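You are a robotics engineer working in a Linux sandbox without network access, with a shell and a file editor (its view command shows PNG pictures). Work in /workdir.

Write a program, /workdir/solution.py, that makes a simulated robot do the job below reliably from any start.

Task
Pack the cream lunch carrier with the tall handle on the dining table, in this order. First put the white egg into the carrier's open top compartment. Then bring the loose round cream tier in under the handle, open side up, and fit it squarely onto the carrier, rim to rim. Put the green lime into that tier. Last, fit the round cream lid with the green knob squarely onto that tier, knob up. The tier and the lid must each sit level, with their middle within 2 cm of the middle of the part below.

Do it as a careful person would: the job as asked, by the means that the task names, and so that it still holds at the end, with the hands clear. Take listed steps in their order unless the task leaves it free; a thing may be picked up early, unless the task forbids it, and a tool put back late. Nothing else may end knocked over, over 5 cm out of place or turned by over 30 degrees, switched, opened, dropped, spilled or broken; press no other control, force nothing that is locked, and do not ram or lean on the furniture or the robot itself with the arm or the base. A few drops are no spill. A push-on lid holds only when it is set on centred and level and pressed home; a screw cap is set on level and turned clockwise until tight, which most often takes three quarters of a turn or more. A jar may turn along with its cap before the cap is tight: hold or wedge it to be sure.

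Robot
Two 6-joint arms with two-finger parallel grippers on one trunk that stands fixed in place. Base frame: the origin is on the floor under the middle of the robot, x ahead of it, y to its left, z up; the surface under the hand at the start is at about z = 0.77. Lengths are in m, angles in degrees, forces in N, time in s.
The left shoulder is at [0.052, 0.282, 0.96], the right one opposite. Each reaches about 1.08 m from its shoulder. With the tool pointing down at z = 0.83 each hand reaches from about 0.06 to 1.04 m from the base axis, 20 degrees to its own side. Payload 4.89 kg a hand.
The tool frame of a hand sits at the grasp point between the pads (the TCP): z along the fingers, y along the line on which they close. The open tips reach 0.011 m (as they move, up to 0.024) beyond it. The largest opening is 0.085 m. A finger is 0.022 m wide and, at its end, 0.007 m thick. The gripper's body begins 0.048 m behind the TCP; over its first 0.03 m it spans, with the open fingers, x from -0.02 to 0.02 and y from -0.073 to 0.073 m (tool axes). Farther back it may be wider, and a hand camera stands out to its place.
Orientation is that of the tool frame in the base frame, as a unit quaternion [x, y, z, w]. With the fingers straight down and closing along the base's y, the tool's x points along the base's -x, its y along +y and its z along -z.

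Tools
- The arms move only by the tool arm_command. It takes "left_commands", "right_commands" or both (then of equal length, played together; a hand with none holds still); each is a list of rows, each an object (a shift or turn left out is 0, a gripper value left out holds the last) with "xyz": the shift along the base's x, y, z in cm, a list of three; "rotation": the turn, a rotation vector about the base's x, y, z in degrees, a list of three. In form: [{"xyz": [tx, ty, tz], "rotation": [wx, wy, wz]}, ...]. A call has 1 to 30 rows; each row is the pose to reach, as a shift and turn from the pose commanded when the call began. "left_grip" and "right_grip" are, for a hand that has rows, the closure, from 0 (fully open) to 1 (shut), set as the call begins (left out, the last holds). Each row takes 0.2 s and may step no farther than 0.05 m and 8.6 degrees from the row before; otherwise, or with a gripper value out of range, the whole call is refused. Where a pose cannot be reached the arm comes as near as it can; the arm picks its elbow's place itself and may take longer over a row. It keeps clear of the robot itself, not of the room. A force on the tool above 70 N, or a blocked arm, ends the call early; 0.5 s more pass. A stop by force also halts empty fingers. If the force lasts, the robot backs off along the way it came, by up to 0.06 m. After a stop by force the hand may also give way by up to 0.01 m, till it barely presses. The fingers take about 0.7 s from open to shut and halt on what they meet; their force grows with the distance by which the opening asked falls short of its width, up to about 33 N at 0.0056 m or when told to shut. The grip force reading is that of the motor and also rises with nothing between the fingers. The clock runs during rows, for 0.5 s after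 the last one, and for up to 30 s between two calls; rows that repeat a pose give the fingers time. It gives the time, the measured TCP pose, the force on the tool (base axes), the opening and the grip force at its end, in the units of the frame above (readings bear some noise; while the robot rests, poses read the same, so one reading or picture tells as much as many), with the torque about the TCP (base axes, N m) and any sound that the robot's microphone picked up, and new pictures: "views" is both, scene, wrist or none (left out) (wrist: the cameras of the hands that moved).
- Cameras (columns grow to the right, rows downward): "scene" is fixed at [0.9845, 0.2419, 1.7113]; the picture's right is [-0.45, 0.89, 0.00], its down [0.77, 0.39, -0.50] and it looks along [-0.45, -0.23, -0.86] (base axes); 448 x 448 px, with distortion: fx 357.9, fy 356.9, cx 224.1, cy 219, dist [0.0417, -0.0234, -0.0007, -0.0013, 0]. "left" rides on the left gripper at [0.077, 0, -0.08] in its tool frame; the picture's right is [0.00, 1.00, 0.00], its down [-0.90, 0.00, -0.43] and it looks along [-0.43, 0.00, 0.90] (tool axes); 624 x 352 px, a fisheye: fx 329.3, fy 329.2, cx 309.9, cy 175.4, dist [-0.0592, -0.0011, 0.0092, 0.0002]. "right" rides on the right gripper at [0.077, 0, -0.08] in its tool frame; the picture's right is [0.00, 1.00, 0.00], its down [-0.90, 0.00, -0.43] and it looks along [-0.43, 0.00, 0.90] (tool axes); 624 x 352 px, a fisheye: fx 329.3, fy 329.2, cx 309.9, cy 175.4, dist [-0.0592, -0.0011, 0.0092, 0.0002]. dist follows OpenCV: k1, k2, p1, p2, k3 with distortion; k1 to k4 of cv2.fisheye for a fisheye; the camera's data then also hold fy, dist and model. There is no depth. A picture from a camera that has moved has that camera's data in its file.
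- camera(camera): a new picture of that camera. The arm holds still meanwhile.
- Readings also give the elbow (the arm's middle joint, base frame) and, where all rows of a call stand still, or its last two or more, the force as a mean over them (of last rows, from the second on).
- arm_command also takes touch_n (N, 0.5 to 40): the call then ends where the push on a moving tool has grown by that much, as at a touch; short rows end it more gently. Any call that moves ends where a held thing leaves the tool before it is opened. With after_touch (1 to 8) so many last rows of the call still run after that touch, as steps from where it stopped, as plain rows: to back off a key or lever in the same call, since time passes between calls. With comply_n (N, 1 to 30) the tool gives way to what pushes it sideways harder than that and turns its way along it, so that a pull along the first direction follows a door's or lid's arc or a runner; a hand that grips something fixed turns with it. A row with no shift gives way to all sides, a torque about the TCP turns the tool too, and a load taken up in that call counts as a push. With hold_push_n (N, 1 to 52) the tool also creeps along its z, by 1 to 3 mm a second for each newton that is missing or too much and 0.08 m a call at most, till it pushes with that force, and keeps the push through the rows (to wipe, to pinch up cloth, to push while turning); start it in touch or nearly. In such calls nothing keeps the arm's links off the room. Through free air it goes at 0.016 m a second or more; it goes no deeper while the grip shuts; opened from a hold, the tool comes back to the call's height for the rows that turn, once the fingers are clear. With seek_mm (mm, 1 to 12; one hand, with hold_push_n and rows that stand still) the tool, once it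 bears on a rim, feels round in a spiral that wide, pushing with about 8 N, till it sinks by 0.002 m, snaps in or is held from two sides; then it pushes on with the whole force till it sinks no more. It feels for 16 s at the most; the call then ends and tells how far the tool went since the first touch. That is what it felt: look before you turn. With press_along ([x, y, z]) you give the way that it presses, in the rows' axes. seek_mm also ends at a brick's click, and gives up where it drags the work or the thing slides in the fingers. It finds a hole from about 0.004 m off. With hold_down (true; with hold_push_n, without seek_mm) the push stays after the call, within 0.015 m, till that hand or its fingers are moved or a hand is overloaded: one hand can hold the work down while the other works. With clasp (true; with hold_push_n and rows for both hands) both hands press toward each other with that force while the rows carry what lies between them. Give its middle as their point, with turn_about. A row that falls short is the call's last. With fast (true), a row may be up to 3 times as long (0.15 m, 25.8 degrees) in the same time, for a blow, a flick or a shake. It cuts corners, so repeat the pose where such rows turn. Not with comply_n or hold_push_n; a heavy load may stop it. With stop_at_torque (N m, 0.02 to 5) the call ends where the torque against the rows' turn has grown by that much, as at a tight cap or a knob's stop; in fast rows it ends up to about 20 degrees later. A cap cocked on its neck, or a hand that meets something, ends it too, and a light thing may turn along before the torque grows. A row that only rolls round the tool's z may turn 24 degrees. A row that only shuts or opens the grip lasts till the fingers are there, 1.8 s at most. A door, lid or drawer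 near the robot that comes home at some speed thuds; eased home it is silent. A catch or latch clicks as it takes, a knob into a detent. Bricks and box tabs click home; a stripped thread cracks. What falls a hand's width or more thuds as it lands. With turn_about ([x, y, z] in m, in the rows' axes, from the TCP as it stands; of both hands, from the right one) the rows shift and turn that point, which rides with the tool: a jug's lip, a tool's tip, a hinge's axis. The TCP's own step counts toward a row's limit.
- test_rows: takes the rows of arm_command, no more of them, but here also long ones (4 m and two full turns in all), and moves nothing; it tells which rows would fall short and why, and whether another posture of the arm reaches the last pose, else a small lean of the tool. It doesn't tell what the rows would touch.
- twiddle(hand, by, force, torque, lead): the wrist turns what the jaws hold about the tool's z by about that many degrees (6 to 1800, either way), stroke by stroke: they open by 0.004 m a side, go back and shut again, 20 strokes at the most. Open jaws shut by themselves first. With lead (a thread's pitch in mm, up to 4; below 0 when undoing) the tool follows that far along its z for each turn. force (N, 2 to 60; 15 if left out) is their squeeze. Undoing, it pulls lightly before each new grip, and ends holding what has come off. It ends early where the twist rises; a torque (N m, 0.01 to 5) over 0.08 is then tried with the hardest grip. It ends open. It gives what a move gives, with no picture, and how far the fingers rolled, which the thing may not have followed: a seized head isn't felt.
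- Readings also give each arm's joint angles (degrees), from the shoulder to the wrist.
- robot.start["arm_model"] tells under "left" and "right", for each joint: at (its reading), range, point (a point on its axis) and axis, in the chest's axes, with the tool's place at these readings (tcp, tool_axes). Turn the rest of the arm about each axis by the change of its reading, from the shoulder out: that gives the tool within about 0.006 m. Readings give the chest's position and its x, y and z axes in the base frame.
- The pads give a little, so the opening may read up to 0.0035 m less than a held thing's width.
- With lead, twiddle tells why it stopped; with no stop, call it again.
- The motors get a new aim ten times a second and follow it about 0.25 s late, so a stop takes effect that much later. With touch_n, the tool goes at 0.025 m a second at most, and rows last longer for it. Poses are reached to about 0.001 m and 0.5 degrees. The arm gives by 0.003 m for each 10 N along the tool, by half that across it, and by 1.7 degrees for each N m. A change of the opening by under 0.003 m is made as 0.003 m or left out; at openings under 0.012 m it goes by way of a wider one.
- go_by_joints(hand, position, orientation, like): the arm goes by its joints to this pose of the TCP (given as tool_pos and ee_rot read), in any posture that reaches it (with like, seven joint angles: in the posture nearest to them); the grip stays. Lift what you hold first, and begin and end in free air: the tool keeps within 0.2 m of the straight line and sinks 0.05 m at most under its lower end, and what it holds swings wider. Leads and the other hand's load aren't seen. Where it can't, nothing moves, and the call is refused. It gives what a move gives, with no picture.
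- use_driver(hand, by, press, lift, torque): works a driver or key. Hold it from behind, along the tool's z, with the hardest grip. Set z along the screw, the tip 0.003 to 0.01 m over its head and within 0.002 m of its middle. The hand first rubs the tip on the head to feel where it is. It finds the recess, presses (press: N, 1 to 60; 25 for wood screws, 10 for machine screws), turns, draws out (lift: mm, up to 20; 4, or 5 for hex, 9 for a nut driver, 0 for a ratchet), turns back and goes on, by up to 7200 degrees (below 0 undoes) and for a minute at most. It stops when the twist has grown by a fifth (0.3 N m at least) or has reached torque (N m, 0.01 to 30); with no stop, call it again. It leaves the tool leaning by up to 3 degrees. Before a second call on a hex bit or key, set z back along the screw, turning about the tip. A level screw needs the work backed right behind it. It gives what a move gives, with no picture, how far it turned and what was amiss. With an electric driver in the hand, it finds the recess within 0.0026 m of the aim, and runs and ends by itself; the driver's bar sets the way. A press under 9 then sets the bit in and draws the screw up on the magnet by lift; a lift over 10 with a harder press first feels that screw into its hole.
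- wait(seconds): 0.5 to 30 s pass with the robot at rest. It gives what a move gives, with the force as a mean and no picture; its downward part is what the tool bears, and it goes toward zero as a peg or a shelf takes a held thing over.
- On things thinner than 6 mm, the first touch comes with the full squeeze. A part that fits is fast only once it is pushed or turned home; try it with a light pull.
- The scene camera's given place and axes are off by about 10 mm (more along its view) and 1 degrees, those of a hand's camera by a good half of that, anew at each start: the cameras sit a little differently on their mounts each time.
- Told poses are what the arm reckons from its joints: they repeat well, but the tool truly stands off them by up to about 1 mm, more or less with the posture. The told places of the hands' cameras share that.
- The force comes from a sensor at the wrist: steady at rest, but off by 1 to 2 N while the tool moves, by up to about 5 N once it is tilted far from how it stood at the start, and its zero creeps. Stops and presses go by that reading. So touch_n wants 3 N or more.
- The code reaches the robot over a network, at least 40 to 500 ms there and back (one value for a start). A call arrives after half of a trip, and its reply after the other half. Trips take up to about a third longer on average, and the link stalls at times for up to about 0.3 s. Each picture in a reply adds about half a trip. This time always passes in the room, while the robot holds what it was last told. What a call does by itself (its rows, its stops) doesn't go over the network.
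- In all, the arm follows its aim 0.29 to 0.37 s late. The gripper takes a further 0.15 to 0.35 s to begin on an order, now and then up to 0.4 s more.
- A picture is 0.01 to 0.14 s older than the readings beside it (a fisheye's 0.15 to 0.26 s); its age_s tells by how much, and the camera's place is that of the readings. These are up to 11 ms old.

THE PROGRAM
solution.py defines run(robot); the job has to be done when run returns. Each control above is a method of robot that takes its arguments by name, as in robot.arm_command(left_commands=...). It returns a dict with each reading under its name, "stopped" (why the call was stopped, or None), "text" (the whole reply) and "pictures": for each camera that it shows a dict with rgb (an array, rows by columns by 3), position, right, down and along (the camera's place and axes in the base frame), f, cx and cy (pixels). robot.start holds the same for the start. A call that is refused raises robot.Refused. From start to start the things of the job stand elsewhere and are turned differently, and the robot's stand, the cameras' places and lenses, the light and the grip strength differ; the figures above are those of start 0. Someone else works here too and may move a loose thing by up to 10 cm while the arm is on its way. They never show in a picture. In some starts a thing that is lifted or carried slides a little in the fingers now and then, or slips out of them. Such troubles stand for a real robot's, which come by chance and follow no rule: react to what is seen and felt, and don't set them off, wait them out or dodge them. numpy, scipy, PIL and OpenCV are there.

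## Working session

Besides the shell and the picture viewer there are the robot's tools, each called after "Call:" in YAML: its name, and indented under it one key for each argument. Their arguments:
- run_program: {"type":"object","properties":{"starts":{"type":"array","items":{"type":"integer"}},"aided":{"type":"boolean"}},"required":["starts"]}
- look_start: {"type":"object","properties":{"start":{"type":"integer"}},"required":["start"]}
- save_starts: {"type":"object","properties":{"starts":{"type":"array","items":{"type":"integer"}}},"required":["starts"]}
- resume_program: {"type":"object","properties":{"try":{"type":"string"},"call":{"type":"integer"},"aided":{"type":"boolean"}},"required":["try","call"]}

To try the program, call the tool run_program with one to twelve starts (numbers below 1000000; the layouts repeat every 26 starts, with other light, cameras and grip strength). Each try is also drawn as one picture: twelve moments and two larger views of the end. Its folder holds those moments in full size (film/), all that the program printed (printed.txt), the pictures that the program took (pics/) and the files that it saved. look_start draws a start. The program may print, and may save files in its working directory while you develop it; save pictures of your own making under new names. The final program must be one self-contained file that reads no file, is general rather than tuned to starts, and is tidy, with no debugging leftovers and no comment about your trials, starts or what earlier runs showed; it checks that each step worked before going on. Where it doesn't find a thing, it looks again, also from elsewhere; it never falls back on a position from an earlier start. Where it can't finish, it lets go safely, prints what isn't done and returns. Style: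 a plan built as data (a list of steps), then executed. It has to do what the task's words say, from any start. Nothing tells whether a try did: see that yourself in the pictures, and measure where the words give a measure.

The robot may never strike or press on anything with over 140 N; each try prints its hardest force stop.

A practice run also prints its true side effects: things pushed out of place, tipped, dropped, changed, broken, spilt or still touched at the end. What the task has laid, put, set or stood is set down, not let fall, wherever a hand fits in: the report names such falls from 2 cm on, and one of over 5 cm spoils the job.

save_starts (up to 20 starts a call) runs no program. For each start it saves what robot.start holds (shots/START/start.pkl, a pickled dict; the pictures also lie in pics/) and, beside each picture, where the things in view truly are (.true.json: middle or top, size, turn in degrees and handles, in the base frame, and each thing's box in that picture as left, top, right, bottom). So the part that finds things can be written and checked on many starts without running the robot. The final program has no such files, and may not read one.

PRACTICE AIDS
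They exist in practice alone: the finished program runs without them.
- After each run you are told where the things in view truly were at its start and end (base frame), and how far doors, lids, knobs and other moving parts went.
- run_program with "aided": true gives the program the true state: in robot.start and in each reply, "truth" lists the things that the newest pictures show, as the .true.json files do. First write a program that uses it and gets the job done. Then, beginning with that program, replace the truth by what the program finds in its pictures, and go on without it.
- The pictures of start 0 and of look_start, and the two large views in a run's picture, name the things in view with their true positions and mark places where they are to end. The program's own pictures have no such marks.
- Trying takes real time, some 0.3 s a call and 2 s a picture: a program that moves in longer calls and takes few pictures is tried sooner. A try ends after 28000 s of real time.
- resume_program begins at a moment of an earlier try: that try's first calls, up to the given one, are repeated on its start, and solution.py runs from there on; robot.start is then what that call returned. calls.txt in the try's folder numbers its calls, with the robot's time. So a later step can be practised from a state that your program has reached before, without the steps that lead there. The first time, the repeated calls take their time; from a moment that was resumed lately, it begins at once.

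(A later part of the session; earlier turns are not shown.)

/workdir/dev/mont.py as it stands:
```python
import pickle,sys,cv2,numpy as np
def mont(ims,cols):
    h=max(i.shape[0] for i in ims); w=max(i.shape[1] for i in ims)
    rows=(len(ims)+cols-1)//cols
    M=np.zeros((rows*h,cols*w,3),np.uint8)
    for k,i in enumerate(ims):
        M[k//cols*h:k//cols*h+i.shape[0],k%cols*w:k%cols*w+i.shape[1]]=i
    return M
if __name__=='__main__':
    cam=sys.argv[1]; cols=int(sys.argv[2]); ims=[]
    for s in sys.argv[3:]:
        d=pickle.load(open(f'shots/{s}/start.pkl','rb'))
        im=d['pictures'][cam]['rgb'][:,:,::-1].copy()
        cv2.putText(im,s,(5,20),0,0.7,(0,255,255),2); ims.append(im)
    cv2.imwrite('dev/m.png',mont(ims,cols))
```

Call:
run_program:
  starts: [104,105,106,107,108,109]
  aided: true

```text
start 104: the program ran to its end; ended at 43 s after 21 calls; force stops 0; side effects: none; picture: runs/005_start104/film.png
truly, at the start (base frame, m): duck egg middle [0.628, 0.033, 0.79], turned -130.0 degrees; lunch carrier tier top [0.71, -0.27, 0.829], turned 180.0 degrees; lunch carrier tier middle [0.409, 0.361, 0.799], turned 43.0 degrees; lunch carrier tier middle [0.71, -0.27, 0.848], turned 180.0 degrees; lime middle [0.382, -0.1, 0.789], turned 168.0 degrees; lunch carrier tier top [0.409, 0.361, 0.78], turned 43.0 degrees; lunch carrier lid middle [0.757, 0.22, 0.792], turned -108.0 degrees; toothpick pot lid middle [0.385, 0.52, 0.857], turned 180.0 degrees; lunch carrier middle [0.71, -0.27, 0.903], turned 180.0 degrees; peanuts jar lid middle [0.38, 0.05, 0.854], turned 180.0 degrees; toothpick pot middle [0.385, 0.52, 0.808], turned 180.0 degrees; knotted rice cake bag middle [0.79, 0.54, 0.826], turned -160.0 degrees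; peanuts jar middle [0.38, 0.05, 0.814], turned 180.0 degrees; knotted prawn cracker bag middle [0.525, 0.63, 0.812], turned -160.0 degrees; ice flask lid middle [0.875, -0.08, 0.943], turned 180.0 degrees
truly, at the end (base frame, m): duck egg middle [0.628, 0.033, 0.79], turned -130.0 degrees; lunch carrier tier top [0.71, -0.27, 0.829], turned 180.0 degrees; lunch carrier tier middle [0.409, 0.361, 0.799], turned 43.0 degrees; lunch carrier tier middle [0.71, -0.27, 0.848], turned 180.0 degrees; lime middle [0.382, -0.1, 0.789], turned 168.0 degrees; lunch carrier tier top [0.409, 0.361, 0.78], turned 43.0 degrees; lunch carrier lid middle [0.757, 0.22, 0.792], turned -108.0 degrees; peanuts jar lid middle [0.38, 0.05, 0.854], turned 180.0 degrees; toothpick pot lid middle [0.385, 0.52, 0.857], turned 180.0 degrees; peanuts jar middle [0.38, 0.05, 0.814], turned 180.0 degrees
right err [-0.1  0.3  0.1] 0.0 None [10.0, 0.1, 0.0, 87.5, 87.7, 90.0, 10.1] [-0.3, -0.1, -0.3] 1.4
left err [-0.2  0.2  0.3] 0.0 None [-2.0, 3.9, 0.0, 83.4, 87.4, 90.0, -2.0] [0.5, -0.5, -0.5] 3.1
right err [0.  0.8 0.4] 0.2 None [-21.8, -21.5, 0.0, 104.7, 83.3, 89.9, -21.7] [0.6, 0.1, 0.1] 5.6
left err [-0.1 -0.3  0.4] 0.12 None [14.5, 42.6, 0.0, 28.2, 70.9, 90.0, 59.6] [-0.2, 0.1, -0.7] 8.1
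left err [ 0.8  0.3 -0.7] 0.23 None [-6.4, 25.5, 0.0, 56.0, 81.3, 89.8, -96.3] [0.2, -0.6, 0.0] 13.1
left err [-0.5 -0.4  0.5] 0.16 None [-13.5, -26.5, 0.0, 107.4, 80.8, 90.1, -13.6] [0.1, 0.2, -0.1] 17.1
left err [-0.3  1.1 -0.6] 0.16 None [-65.2, -23.5, 0.0, 87.5, 64.0, 90.1, -65.4] [0.2, -0.5, -0.1] 20.2
right err [-0.1 -0.4 -0.4] 0.16 None [-12.5, 15.6, 0.0, 69.7, 85.4, 90.0, -102.6] [-0.4, -0.1, -0.4] 24.2
right err [-0.1 -0.3  0.5] 0.32 None [16.8, 36.2, 0.0, 39.1, 75.3, 90.0, 106.5] [0.2, -0.6, -0.3] 30.4
right err [ 0.4  0.5 -0.3] 0.26 None [32.4, 35.1, 0.0, 40.9, 75.9, 90.1, -27.6] [0.2, -0.3, 0.1] 35.8
right err [-0.2 -0.5 -0.4] 0.38 None [44.5, 15.8, 0.0, 69.5, 85.4, 90.3, 44.6] [0.6, -0.4, 0.1] 39.0
right err [-0.4  0.6  0.4] 0.49 None [10.4, -16.3, 0.0, 101.2, 84.7, 89.5, 10.4] [-0.1, -0.1, -0.1] 42.2

start 105: the program ran to its end; ended at 35 s after 21 calls; force stops 0; side effects: none; picture: runs/005_start105/film.png
truly, at the start (base frame, m): duck egg middle [0.753, -0.072, 0.79], turned 174.0 degrees; lunch carrier tier top [0.76, -0.221, 0.829], turned -179.0 degrees; lunch carrier tier middle [0.486, 0.269, 0.799], turned -24.0 degrees; lunch carrier tier middle [0.76, -0.221, 0.848], turned -179.0 degrees; lime middle [0.432, 0.002, 0.789], turned -136.0 degrees; lunch carrier tier top [0.486, 0.269, 0.78], turned -24.0 degrees; lunch carrier lid middle [0.888, 0.187, 0.792], turned -176.0 degrees; lunch carrier middle [0.759, -0.222, 0.903], turned -179.0 degrees; peanuts jar lid middle [0.43, 0.1, 0.854], turned 180.0 degrees; ice flask lid middle [0.925, -0.03, 0.943], turned 180.0 degrees; peanuts jar middle [0.43, 0.1, 0.814], turned 180.0 degrees; ice flask middle [0.925, -0.035, 0.845], turned 180.0 degrees; toothpick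 pot lid middle [0.435, 0.57, 0.857], turned 180.0 degrees
truly, at the end (base frame, m): duck egg middle [0.753, -0.072, 0.79], turned 174.0 degrees; lunch carrier tier top [0.76, -0.221, 0.829], turned -179.0 degrees; lunch carrier tier middle [0.486, 0.269, 0.799], turned -24.0 degrees; lunch carrier tier middle [0.76, -0.221, 0.848], turned -179.0 degrees; lime middle [0.432, 0.002, 0.789], turned -136.0 degrees; lunch carrier tier top [0.486, 0.269, 0.78], turned -24.0 degrees; lunch carrier lid middle [0.888, 0.187, 0.792], turned -176.0 degrees; peanuts jar lid middle [0.43, 0.1, 0.854], turned 180.0 degrees; toothpick pot lid middle [0.435, 0.57, 0.857], turned 180.0 degrees
right err [ 0.2  0.1 -0.1] 0.0 None [5.9, 18.2, 0.0, 66.2, 84.4, 90.0, 6.0] [-0.2, -0.5, -0.2] 1.5
left err [-0.3  0.1  0.1] 0.0 None [3.9, -5.9, 0.0, 93.0, 87.2, 90.1, 3.6] [0.6, 0.1, -0.9] 2.7
right err [0.  0.1 0. ] 0.0 None [-21.8, -21.4, 0.0, 104.6, 83.2, 90.0, -21.8] [0.1, -0.3, 0.2] 5.2
left err [ 0.3  0.1 -0.1] 0.24 None [14.6, 42.9, 0.0, 27.5, 70.3, 90.2, 59.5] [-0.1, -0.1, -0.5] 7.9
left err [-0.4  0.3  0.4] 0.37 None [-6.2, 25.4, 0.0, 56.0, 81.2, 90.3, -96.1] [0.1, -0.5, -0.3] 12.4
left err [ 0.1  0.2 -0.3] 0.41 None [-13.7, -26.7, 0.0, 107.7, 81.1, 90.0, -13.4] [0.4, 0.0, -0.2] 15.9
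left err [-0.1  0.1  0.1] 0.43 None [-65.4, -23.5, 0.0, 87.3, 63.7, 89.9, -65.6] [0.0, -0.5, -0.4] 18.6
right err [ 0.2  0.1 -0.1] 0.16 None [-12.5, 15.7, 0.0, 69.5, 85.1, 90.0, -102.6] [-0.4, -0.2, -0.1] 22.1
right err [-2.070e+01 -1.708e+02  1.000e-01] 91.49 None [3.1, 21.9, 0.0, 61.2, 83.1, 90.0, -175.3] [0.0, -0.4, 0.1] 25.4
right err [ 0.3 -0.4 -0.3] 0.27 None [32.2, 34.9, 0.0, 41.4, 76.2, 89.9, -27.7] [0.2, -0.1, 0.1] 29.5
right err [-0.3  0.1  0.2] 0.26 None [44.4, 15.8, 0.0, 69.3, 85.2, 89.9, 44.2] [-0.1, -0.4, 0.2] 32.2
right err [0.3 0.  0.1] 0.43 None [10.7, -16.4, 0.0, 101.5, 85.2, 90.1, 10.9] [0.0, -0.3, 0.1] 35.1

start 106: the program ran to its end; ended at 48 s after 21 calls; force stops 0; side effects: none; picture: runs/005_start106/film.png
truly, at the start (base frame, m): duck egg middle [0.691, -0.103, 0.79], turned 127.0 degrees; lunch carrier tier top [0.71, -0.27, 0.829], turned -180.0 degrees; lunch carrier tier middle [0.402, 0.316, 0.799], turned -38.0 degrees; lunch carrier tier middle [0.71, -0.27, 0.848], turned -180.0 degrees; lime middle [0.453, -0.163, 0.789], turned -146.0 degrees; lunch carrier tier top [0.402, 0.316, 0.78], turned -38.0 degrees; lunch carrier lid middle [0.815, 0.195, 0.792], turned -71.0 degrees; peanuts jar lid middle [0.38, 0.05, 0.854], turned 180.0 degrees; peanuts jar middle [0.38, 0.05, 0.814], turned -180.0 degrees; lunch carrier middle [0.71, -0.27, 0.903], turned 180.0 degrees; toothpick pot lid middle [0.385, 0.52, 0.857], turned -180.0 degrees
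truly, at the end (base frame, m): duck egg middle [0.691, -0.103, 0.79], turned 127.0 degrees; lunch carrier tier top [0.71, -0.27, 0.829], turned -180.0 degrees; lunch carrier tier middle [0.402, 0.316, 0.799], turned -38.0 degrees; lunch carrier tier middle [0.71, -0.27, 0.848], turned -180.0 degrees; lime middle [0.453, -0.163, 0.789], turned -146.0 degrees; lunch carrier tier top [0.402, 0.316, 0.78], turned -38.0 degrees; lunch carrier lid middle [0.815, 0.195, 0.792], turned -71.0 degrees; peanuts jar lid middle [0.38, 0.05, 0.854], turned 180.0 degrees; toothpick pot lid middle [0.385, 0.52, 0.857], turned -180.0 degrees; peanuts jar middle [0.38, 0.05, 0.814], turned -180.0 degrees
right err [ 0.4 -0.1 -0.1] 0.0 None [2.9, -6.7, 0.0, 93.8, 87.1, 90.0, 2.8] [-0.2, -0.4, -0.3] 1.3
left err [-0.3 -0.4  0.1] 0.0 None [9.5, -0.4, 0.0, 88.0, 87.6, 90.1, 9.4] [-0.1, -1.3, 0.0] 2.8
right err [-0.8  0.4  0.1] 0.16 None [-21.9, -21.5, 0.0, 104.7, 83.1, 89.9, -22.0] [-0.1, 0.6, 0.3] 5.1
left err [ 0.   0.3 -0.8] 0.21 None [14.6, 42.6, 0.0, 28.3, 70.8, 90.1, 59.7] [-0.9, -0.3, 0.0] 7.9
left err [0.2 0.  0.5] 0.4 None [-6.3, 25.6, 0.0, 55.7, 80.9, 89.9, -96.4] [0.0, -1.1, 0.1] 13.4
left err [0.1 0.2 0.3] 0.26 None [-13.7, -26.4, 0.0, 107.3, 80.6, 90.1, -13.6] [-1.1, -0.9, -0.1] 18.2
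left err [-0.8 -0.1 -0.3] 0.38 None [-65.2, -23.7, 0.0, 87.6, 64.0, 90.1, -65.6] [-1.1, -1.1, 0.3] 21.9
right err [ 0.6  0.3 -0.3] 0.36 None [-12.4, 15.8, 0.0, 69.4, 85.1, 90.0, -102.2] [-0.4, -0.4, -0.1] 26.6
right err [-0.9 -0.3  0.3] 0.23 None [16.8, 36.0, 0.0, 39.5, 75.5, 89.8, 106.6] [-0.6, -0.4, -0.2] 33.3
right err [0.9 0.1 0.1] 0.38 None [32.3, 34.8, 0.0, 41.6, 76.6, 90.2, -27.5] [0.1, -0.6, -0.4] 39.3
right err [-0.2 -0.3 -0.1] 0.34 None [44.4, 15.8, 0.0, 69.3, 85.2, 90.0, 44.1] [0.4, -0.5, 0.0] 43.0
right err [-0.5  0.5 -0.6] 0.26 None [10.7, -16.4, 0.0, 101.4, 85.1, 89.9, 10.8] [0.0, 0.4, 0.5] 46.8

start 107: the program ran to its end; ended at 40 s after 21 calls; force stops 0; side effects: none; picture: runs/005_start107/film.png
truly, at the start (base frame, m): duck egg middle [0.672, 0.039, 0.79], turned -101.0 degrees; lunch carrier tier top [0.71, -0.27, 0.829], turned 180.0 degrees; lunch carrier tier middle [0.364, 0.223, 0.799], turned 51.0 degrees; lunch carrier tier middle [0.71, -0.27, 0.848], turned 180.0 degrees; lime middle [0.483, 0.067, 0.789], turned 29.0 degrees; lunch carrier tier top [0.364, 0.223, 0.78], turned 51.0 degrees; lunch carrier lid middle [0.823, 0.199, 0.792], turned 26.0 degrees; lunch carrier middle [0.71, -0.27, 0.903], turned 180.0 degrees; ice flask lid middle [0.875, -0.08, 0.943], turned 180.0 degrees; peanuts jar lid middle [0.38, 0.05, 0.854], turned 180.0 degrees; ice flask middle [0.875, -0.085, 0.845], turned 180.0 degrees; peanuts jar middle [0.38, 0.05, 0.814], turned 180.0 degrees; toothpick pot lid middle [0.385, 0.52, 0.857], turned 180.0 degrees
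truly, at the end (base frame, m): duck egg middle [0.672, 0.039, 0.79], turned -101.0 degrees; lunch carrier tier top [0.71, -0.27, 0.829], turned 180.0 degrees; lunch carrier tier middle [0.364, 0.223, 0.799], turned 51.0 degrees; lunch carrier tier middle [0.71, -0.27, 0.848], turned 180.0 degrees; lime middle [0.483, 0.067, 0.789], turned 29.0 degrees; lunch carrier tier top [0.364, 0.223, 0.78], turned 51.0 degrees; lunch carrier lid middle [0.823, 0.199, 0.792], turned 26.0 degrees; peanuts jar lid middle [0.38, 0.05, 0.854], turned 180.0 degrees; toothpick pot lid middle [0.385, 0.52, 0.857], turned 180.0 degrees; peanuts jar middle [0.38, 0.05, 0.814], turned 180.0 degrees
right err [ 0.   0.1 -0.1] 0.0 None [1.1, 10.8, 0.0, 75.6, 86.2, 90.0, 1.2] [-1.1, 0.1, 0.0] 1.7
left err [ 0.  -0.1 -0.2] 0.0 None [8.1, -1.6, 0.0, 89.1, 87.5, 90.0, 8.0] [0.1, 0.0, -0.3] 3.0
right err [-0.2  0.1  0.4] 0.2 None [-21.9, -21.4, 0.0, 104.5, 83.0, 90.0, -21.8] [-0.5, 0.2, -0.3] 5.6
left err [ 0.1 -0.5 -0.3] 0.38 None [14.6, 43.0, 0.0, 27.4, 70.2, 90.0, 59.9] [0.0, 0.2, -0.3] 8.2
left err [0.3 0.8 0.5] 0.66 None [-6.5, 25.6, 0.0, 55.5, 80.7, 89.7, -96.8] [-0.1, -0.7, -0.3] 13.2
left err [-0.4  0.1 -0.5] 0.49 None [-13.4, -26.4, 0.0, 107.4, 80.7, 90.4, -13.4] [0.2, -0.4, -0.1] 17.2
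left err [-0.1 -0.2  0.6] 0.28 None [-65.4, -23.6, 0.0, 87.3, 63.7, 89.8, -65.5] [0.3, -0.4, -0.3] 20.5
right err [-0.1 -0.1 -0.1] 0.41 None [-12.6, 15.6, 0.0, 69.7, 85.3, 89.8, -102.8] [-0.4, -1.0, 0.0] 24.5
right err [-2.090e+01 -1.701e+02 -1.000e-01] 91.49 None [3.2, 21.8, 0.0, 61.2, 83.2, 90.1, -175.3] [-0.6, -0.4, -0.3] 28.5
right err [ 0.2 -0.4 -0.2] 0.1 None [32.3, 34.8, 0.0, 41.5, 76.4, 90.0, -27.8] [-0.4, -1.2, 0.0] 33.1
right err [0.1 0.2 0.4] 0.16 None [44.4, 15.8, 0.0, 69.3, 85.3, 90.0, 44.4] [-0.5, 0.0, -0.4] 36.4
right err [ 0.  -0.2 -0.6] 0.0 None [10.6, -16.3, 0.0, 101.4, 85.1, 90.0, 10.6] [-0.2, 0.4, 0.5] 39.9

start 108: the program ran to its end; ended at 39 s after 21 calls; force stops 0; side effects: none; picture: runs/005_start108/film.png
truly, at the start (base frame, m): duck egg middle [0.727, 0.109, 0.79], turned -1.0 degrees; lunch carrier tier top [0.76, -0.22, 0.829], turned 180.0 degrees; lunch carrier tier middle [0.423, 0.356, 0.799], turned 166.0 degrees; lunch carrier tier middle [0.76, -0.22, 0.848], turned 180.0 degrees; lime middle [0.604, 0.036, 0.789], turned -87.0 degrees; lunch carrier tier top [0.423, 0.356, 0.78], turned 166.0 degrees; lunch carrier lid middle [0.727, 0.296, 0.792], turned -33.0 degrees; peanuts jar lid middle [0.43, 0.1, 0.854], turned 180.0 degrees; lunch carrier middle [0.76, -0.22, 0.903], turned 180.0 degrees; peanuts jar middle [0.43, 0.1, 0.814], turned 180.0 degrees; toothpick pot lid middle [0.435, 0.57, 0.857], turned 180.0 degrees; ice flask lid middle [0.925, -0.03, 0.943], turned 180.0 degrees; knotted rice cake bag middle [0.84, 0.59, 0.826], turned -160.0 degrees; toothpick pot middle [0.435, 0.57, 0.808], turned 180.0 degrees
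truly, at the end (base frame, m): duck egg middle [0.727, 0.109, 0.79], turned -1.0 degrees; lunch carrier tier top [0.76, -0.22, 0.829], turned 180.0 degrees; lunch carrier tier middle [0.423, 0.356, 0.799], turned 166.0 degrees; lunch carrier tier middle [0.76, -0.22, 0.848], turned 180.0 degrees; lime middle [0.604, 0.036, 0.789], turned -87.0 degrees; lunch carrier tier top [0.423, 0.356, 0.78], turned 166.0 degrees; lunch carrier lid middle [0.727, 0.296, 0.792], turned -33.0 degrees; peanuts jar lid middle [0.43, 0.1, 0.854], turned 180.0 degrees; toothpick pot lid middle [0.435, 0.57, 0.857], turned 180.0 degrees
right err [0.  0.5 0.6] 0.16 None [16.8, 7.3, 0.0, 79.6, 87.0, 90.0, 16.8] [0.3, 0.2, -1.1] 1.4
left err [-0.3  0.1 -0.2] 0.0 None [-4.5, 11.0, 0.0, 75.4, 86.4, 90.0, -4.5] [0.4, 0.1, -0.3] 2.8
right err [-0.5  0.3  0.4] 0.11 None [-21.9, -21.5, 0.0, 104.6, 83.1, 89.9, -21.9] [0.0, 0.4, -0.4] 5.6
left err [ 0.3 -0.1  0. ] 0.26 None [14.5, 42.7, 0.0, 27.9, 70.6, 89.8, 59.6] [-0.5, -0.2, -0.6] 8.1
left err [-0.6  0.6  0.4] 0.3 None [-6.4, 25.3, 0.0, 56.2, 81.3, 89.8, -96.3] [0.1, -0.3, 0.1] 12.9
left err [ 0.2 -0.2 -0.5] 0.36 None [-13.6, -26.5, 0.0, 107.5, 80.9, 90.0, -13.9] [0.6, 0.1, 0.1] 16.8
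left err [-0.1  0.2  0.2] 0.34 None [-65.4, -23.7, 0.0, 87.5, 64.0, 89.8, -65.4] [0.1, 0.2, 0.2] 19.9
right err [ 0.3 -0.2 -0.8] 0.16 None [-12.5, 15.7, 0.0, 69.6, 85.3, 90.0, -102.6] [0.0, 0.3, -0.7] 23.7
right err [-2.110e+01 -1.707e+02  1.000e-01] 91.38 None [3.2, 21.9, 0.0, 61.0, 82.9, 90.3, -175.3] [0.0, -0.1, 0.0] 27.4
right err [0.1 0.3 0.1] 0.19 None [32.3, 35.0, 0.0, 41.2, 76.1, 90.1, -27.5] [0.6, -0.5, -0.2] 31.9
right err [ 0.2 -0.9 -0.1] 0.54 None [44.5, 15.8, 0.0, 69.4, 85.2, 90.5, 44.7] [1.2, -0.3, -0.7] 35.0
right err [-0.5  0.4 -0.1] 0.0 None [10.7, -16.4, 0.0, 101.4, 85.0, 90.0, 10.7] [0.4, 0.3, 0.0] 38.0

start 109: the program ran to its end; ended at 40 s after 21 calls; force stops 0; side effects: none; picture: runs/005_start109/film.png
truly, at the start (base frame, m): duck egg middle [0.603, 0.055, 0.79], turned 16.0 degrees; lunch carrier tier top [0.71, -0.22, 0.829], turned 180.0 degrees; lunch carrier tier middle [0.431, 0.413, 0.799], turned -136.0 degrees; lunch carrier tier middle [0.71, -0.22, 0.848], turned 180.0 degrees; lime middle [0.604, -0.098, 0.789], turned 143.0 degrees; lunch carrier tier top [0.431, 0.413, 0.78], turned -136.0 degrees; lunch carrier lid middle [0.834, 0.198, 0.792], turned 178.0 degrees; lunch carrier middle [0.71, -0.22, 0.903], turned 180.0 degrees; peanuts jar lid middle [0.38, 0.1, 0.854], turned 180.0 degrees; ice flask lid middle [0.875, -0.03, 0.943], turned 180.0 degrees; toothpick pot lid middle [0.385, 0.57, 0.857], turned 180.0 degrees; peanuts jar middle [0.38, 0.1, 0.814], turned 180.0 degrees; toothpick pot middle [0.385, 0.57, 0.808], turned 180.0 degrees; ice flask middle [0.875, -0.035, 0.845], turned 180.0 degrees; knotted prawn cracker bag middle [0.525, 0.68, 0.812], turned -160.0 degrees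; knotted rice cake bag middle [0.79, 0.59, 0.826], turned -160.0 degrees
truly, at the end (base frame, m): duck egg middle [0.603, 0.055, 0.79], turned 16.0 degrees; lunch carrier tier top [0.71, -0.22, 0.829], turned 180.0 degrees; lunch carrier tier middle [0.431, 0.413, 0.799], turned -136.0 degrees; lunch carrier tier middle [0.71, -0.22, 0.848], turned 180.0 degrees; lime middle [0.604, -0.098, 0.789], turned 143.0 degrees; lunch carrier tier top [0.431, 0.413, 0.78], turned -136.0 degrees; lunch carrier lid middle [0.834, 0.198, 0.792], turned 178.0 degrees; toothpick pot lid middle [0.385, 0.57, 0.857], turned 180.0 degrees; peanuts jar lid middle [0.38, 0.1, 0.854], turned 180.0 degrees
right err [-0.2 -0.1  0.2] 0.0 None [19.7, 10.6, 0.0, 75.8, 86.5, 90.0, 19.8] [0.0, 0.3, -0.3] 1.5
left err [ 0.1  0.  -0.3] 0.0 None [-8.8, -3.7, 0.0, 91.1, 87.4, 90.0, -8.8] [0.3, -0.1, -0.6] 2.9
right err [ 0.1  0.4 -0.3] 0.2 None [-21.9, -21.5, 0.0, 104.7, 83.3, 89.9, -21.8] [0.6, 0.1, 0.0] 5.7
left err [-0.2  0.2  0.3] 0.29 None [14.5, 42.7, 0.0, 27.8, 70.4, 89.8, 59.7] [0.2, 0.1, -0.2] 8.5
left err [ 0.3 -0.1  0.1] 0.16 None [-6.3, 25.3, 0.0, 56.2, 81.5, 90.0, -96.5] [-0.2, -0.6, -0.2] 13.1
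left err [-0.5  0.3 -0.2] 0.28 None [-13.9, -26.8, 0.0, 107.7, 81.0, 89.8, -13.8] [0.3, -0.1, -0.3] 16.7
left err [-0.1  0.1  0.3] 0.26 None [-65.4, -23.6, 0.0, 87.4, 63.8, 89.8, -65.4] [0.4, -0.4, 0.0] 19.5
right err [ 0.3 -0.1 -0.4] 0.46 None [-12.4, 15.5, 0.0, 69.8, 85.7, 90.2, -102.5] [-0.1, -0.3, 0.7] 23.2
right err [-0.3  0.1  0.7] 0.54 None [17.0, 36.2, 0.0, 39.0, 75.3, 90.5, 106.8] [0.0, -0.4, 0.3] 29.1
right err [0.  0.4 0.2] 0.19 None [32.4, 35.1, 0.0, 40.9, 75.8, 90.1, -27.7] [0.1, -0.3, 0.1] 34.1
right err [ 0.2 -0.6 -0.7] 0.43 None [44.2, 15.8, 0.0, 69.5, 85.2, 89.7, 44.2] [0.5, -0.4, 0.3] 37.0
right err [-0.6 -0.2  0.3] 0.11 None [10.7, -16.3, 0.0, 101.3, 84.9, 90.1, 10.7] [0.3, -0.2, 0.5] 39.7
```

```bash
cd /workdir; python3 - <<'E'
import pickle,cv2,sys
sys.path.insert(0,'dev')
from mont import mont
L=pickle.load(open('runs/005_start106/log.pkl','rb'))
ims=[]
for i,l in enumerate(L):
    im=l[1]['rgb'][:352,:,::-1].copy(); cv2.putText(im,str(i),(5,25),0,0.9,(0,255,255),2); ims.append(im)
cv2.imwrite('dev/m.png',mont(ims[3:],3))
E
```

```text
(no output)
```

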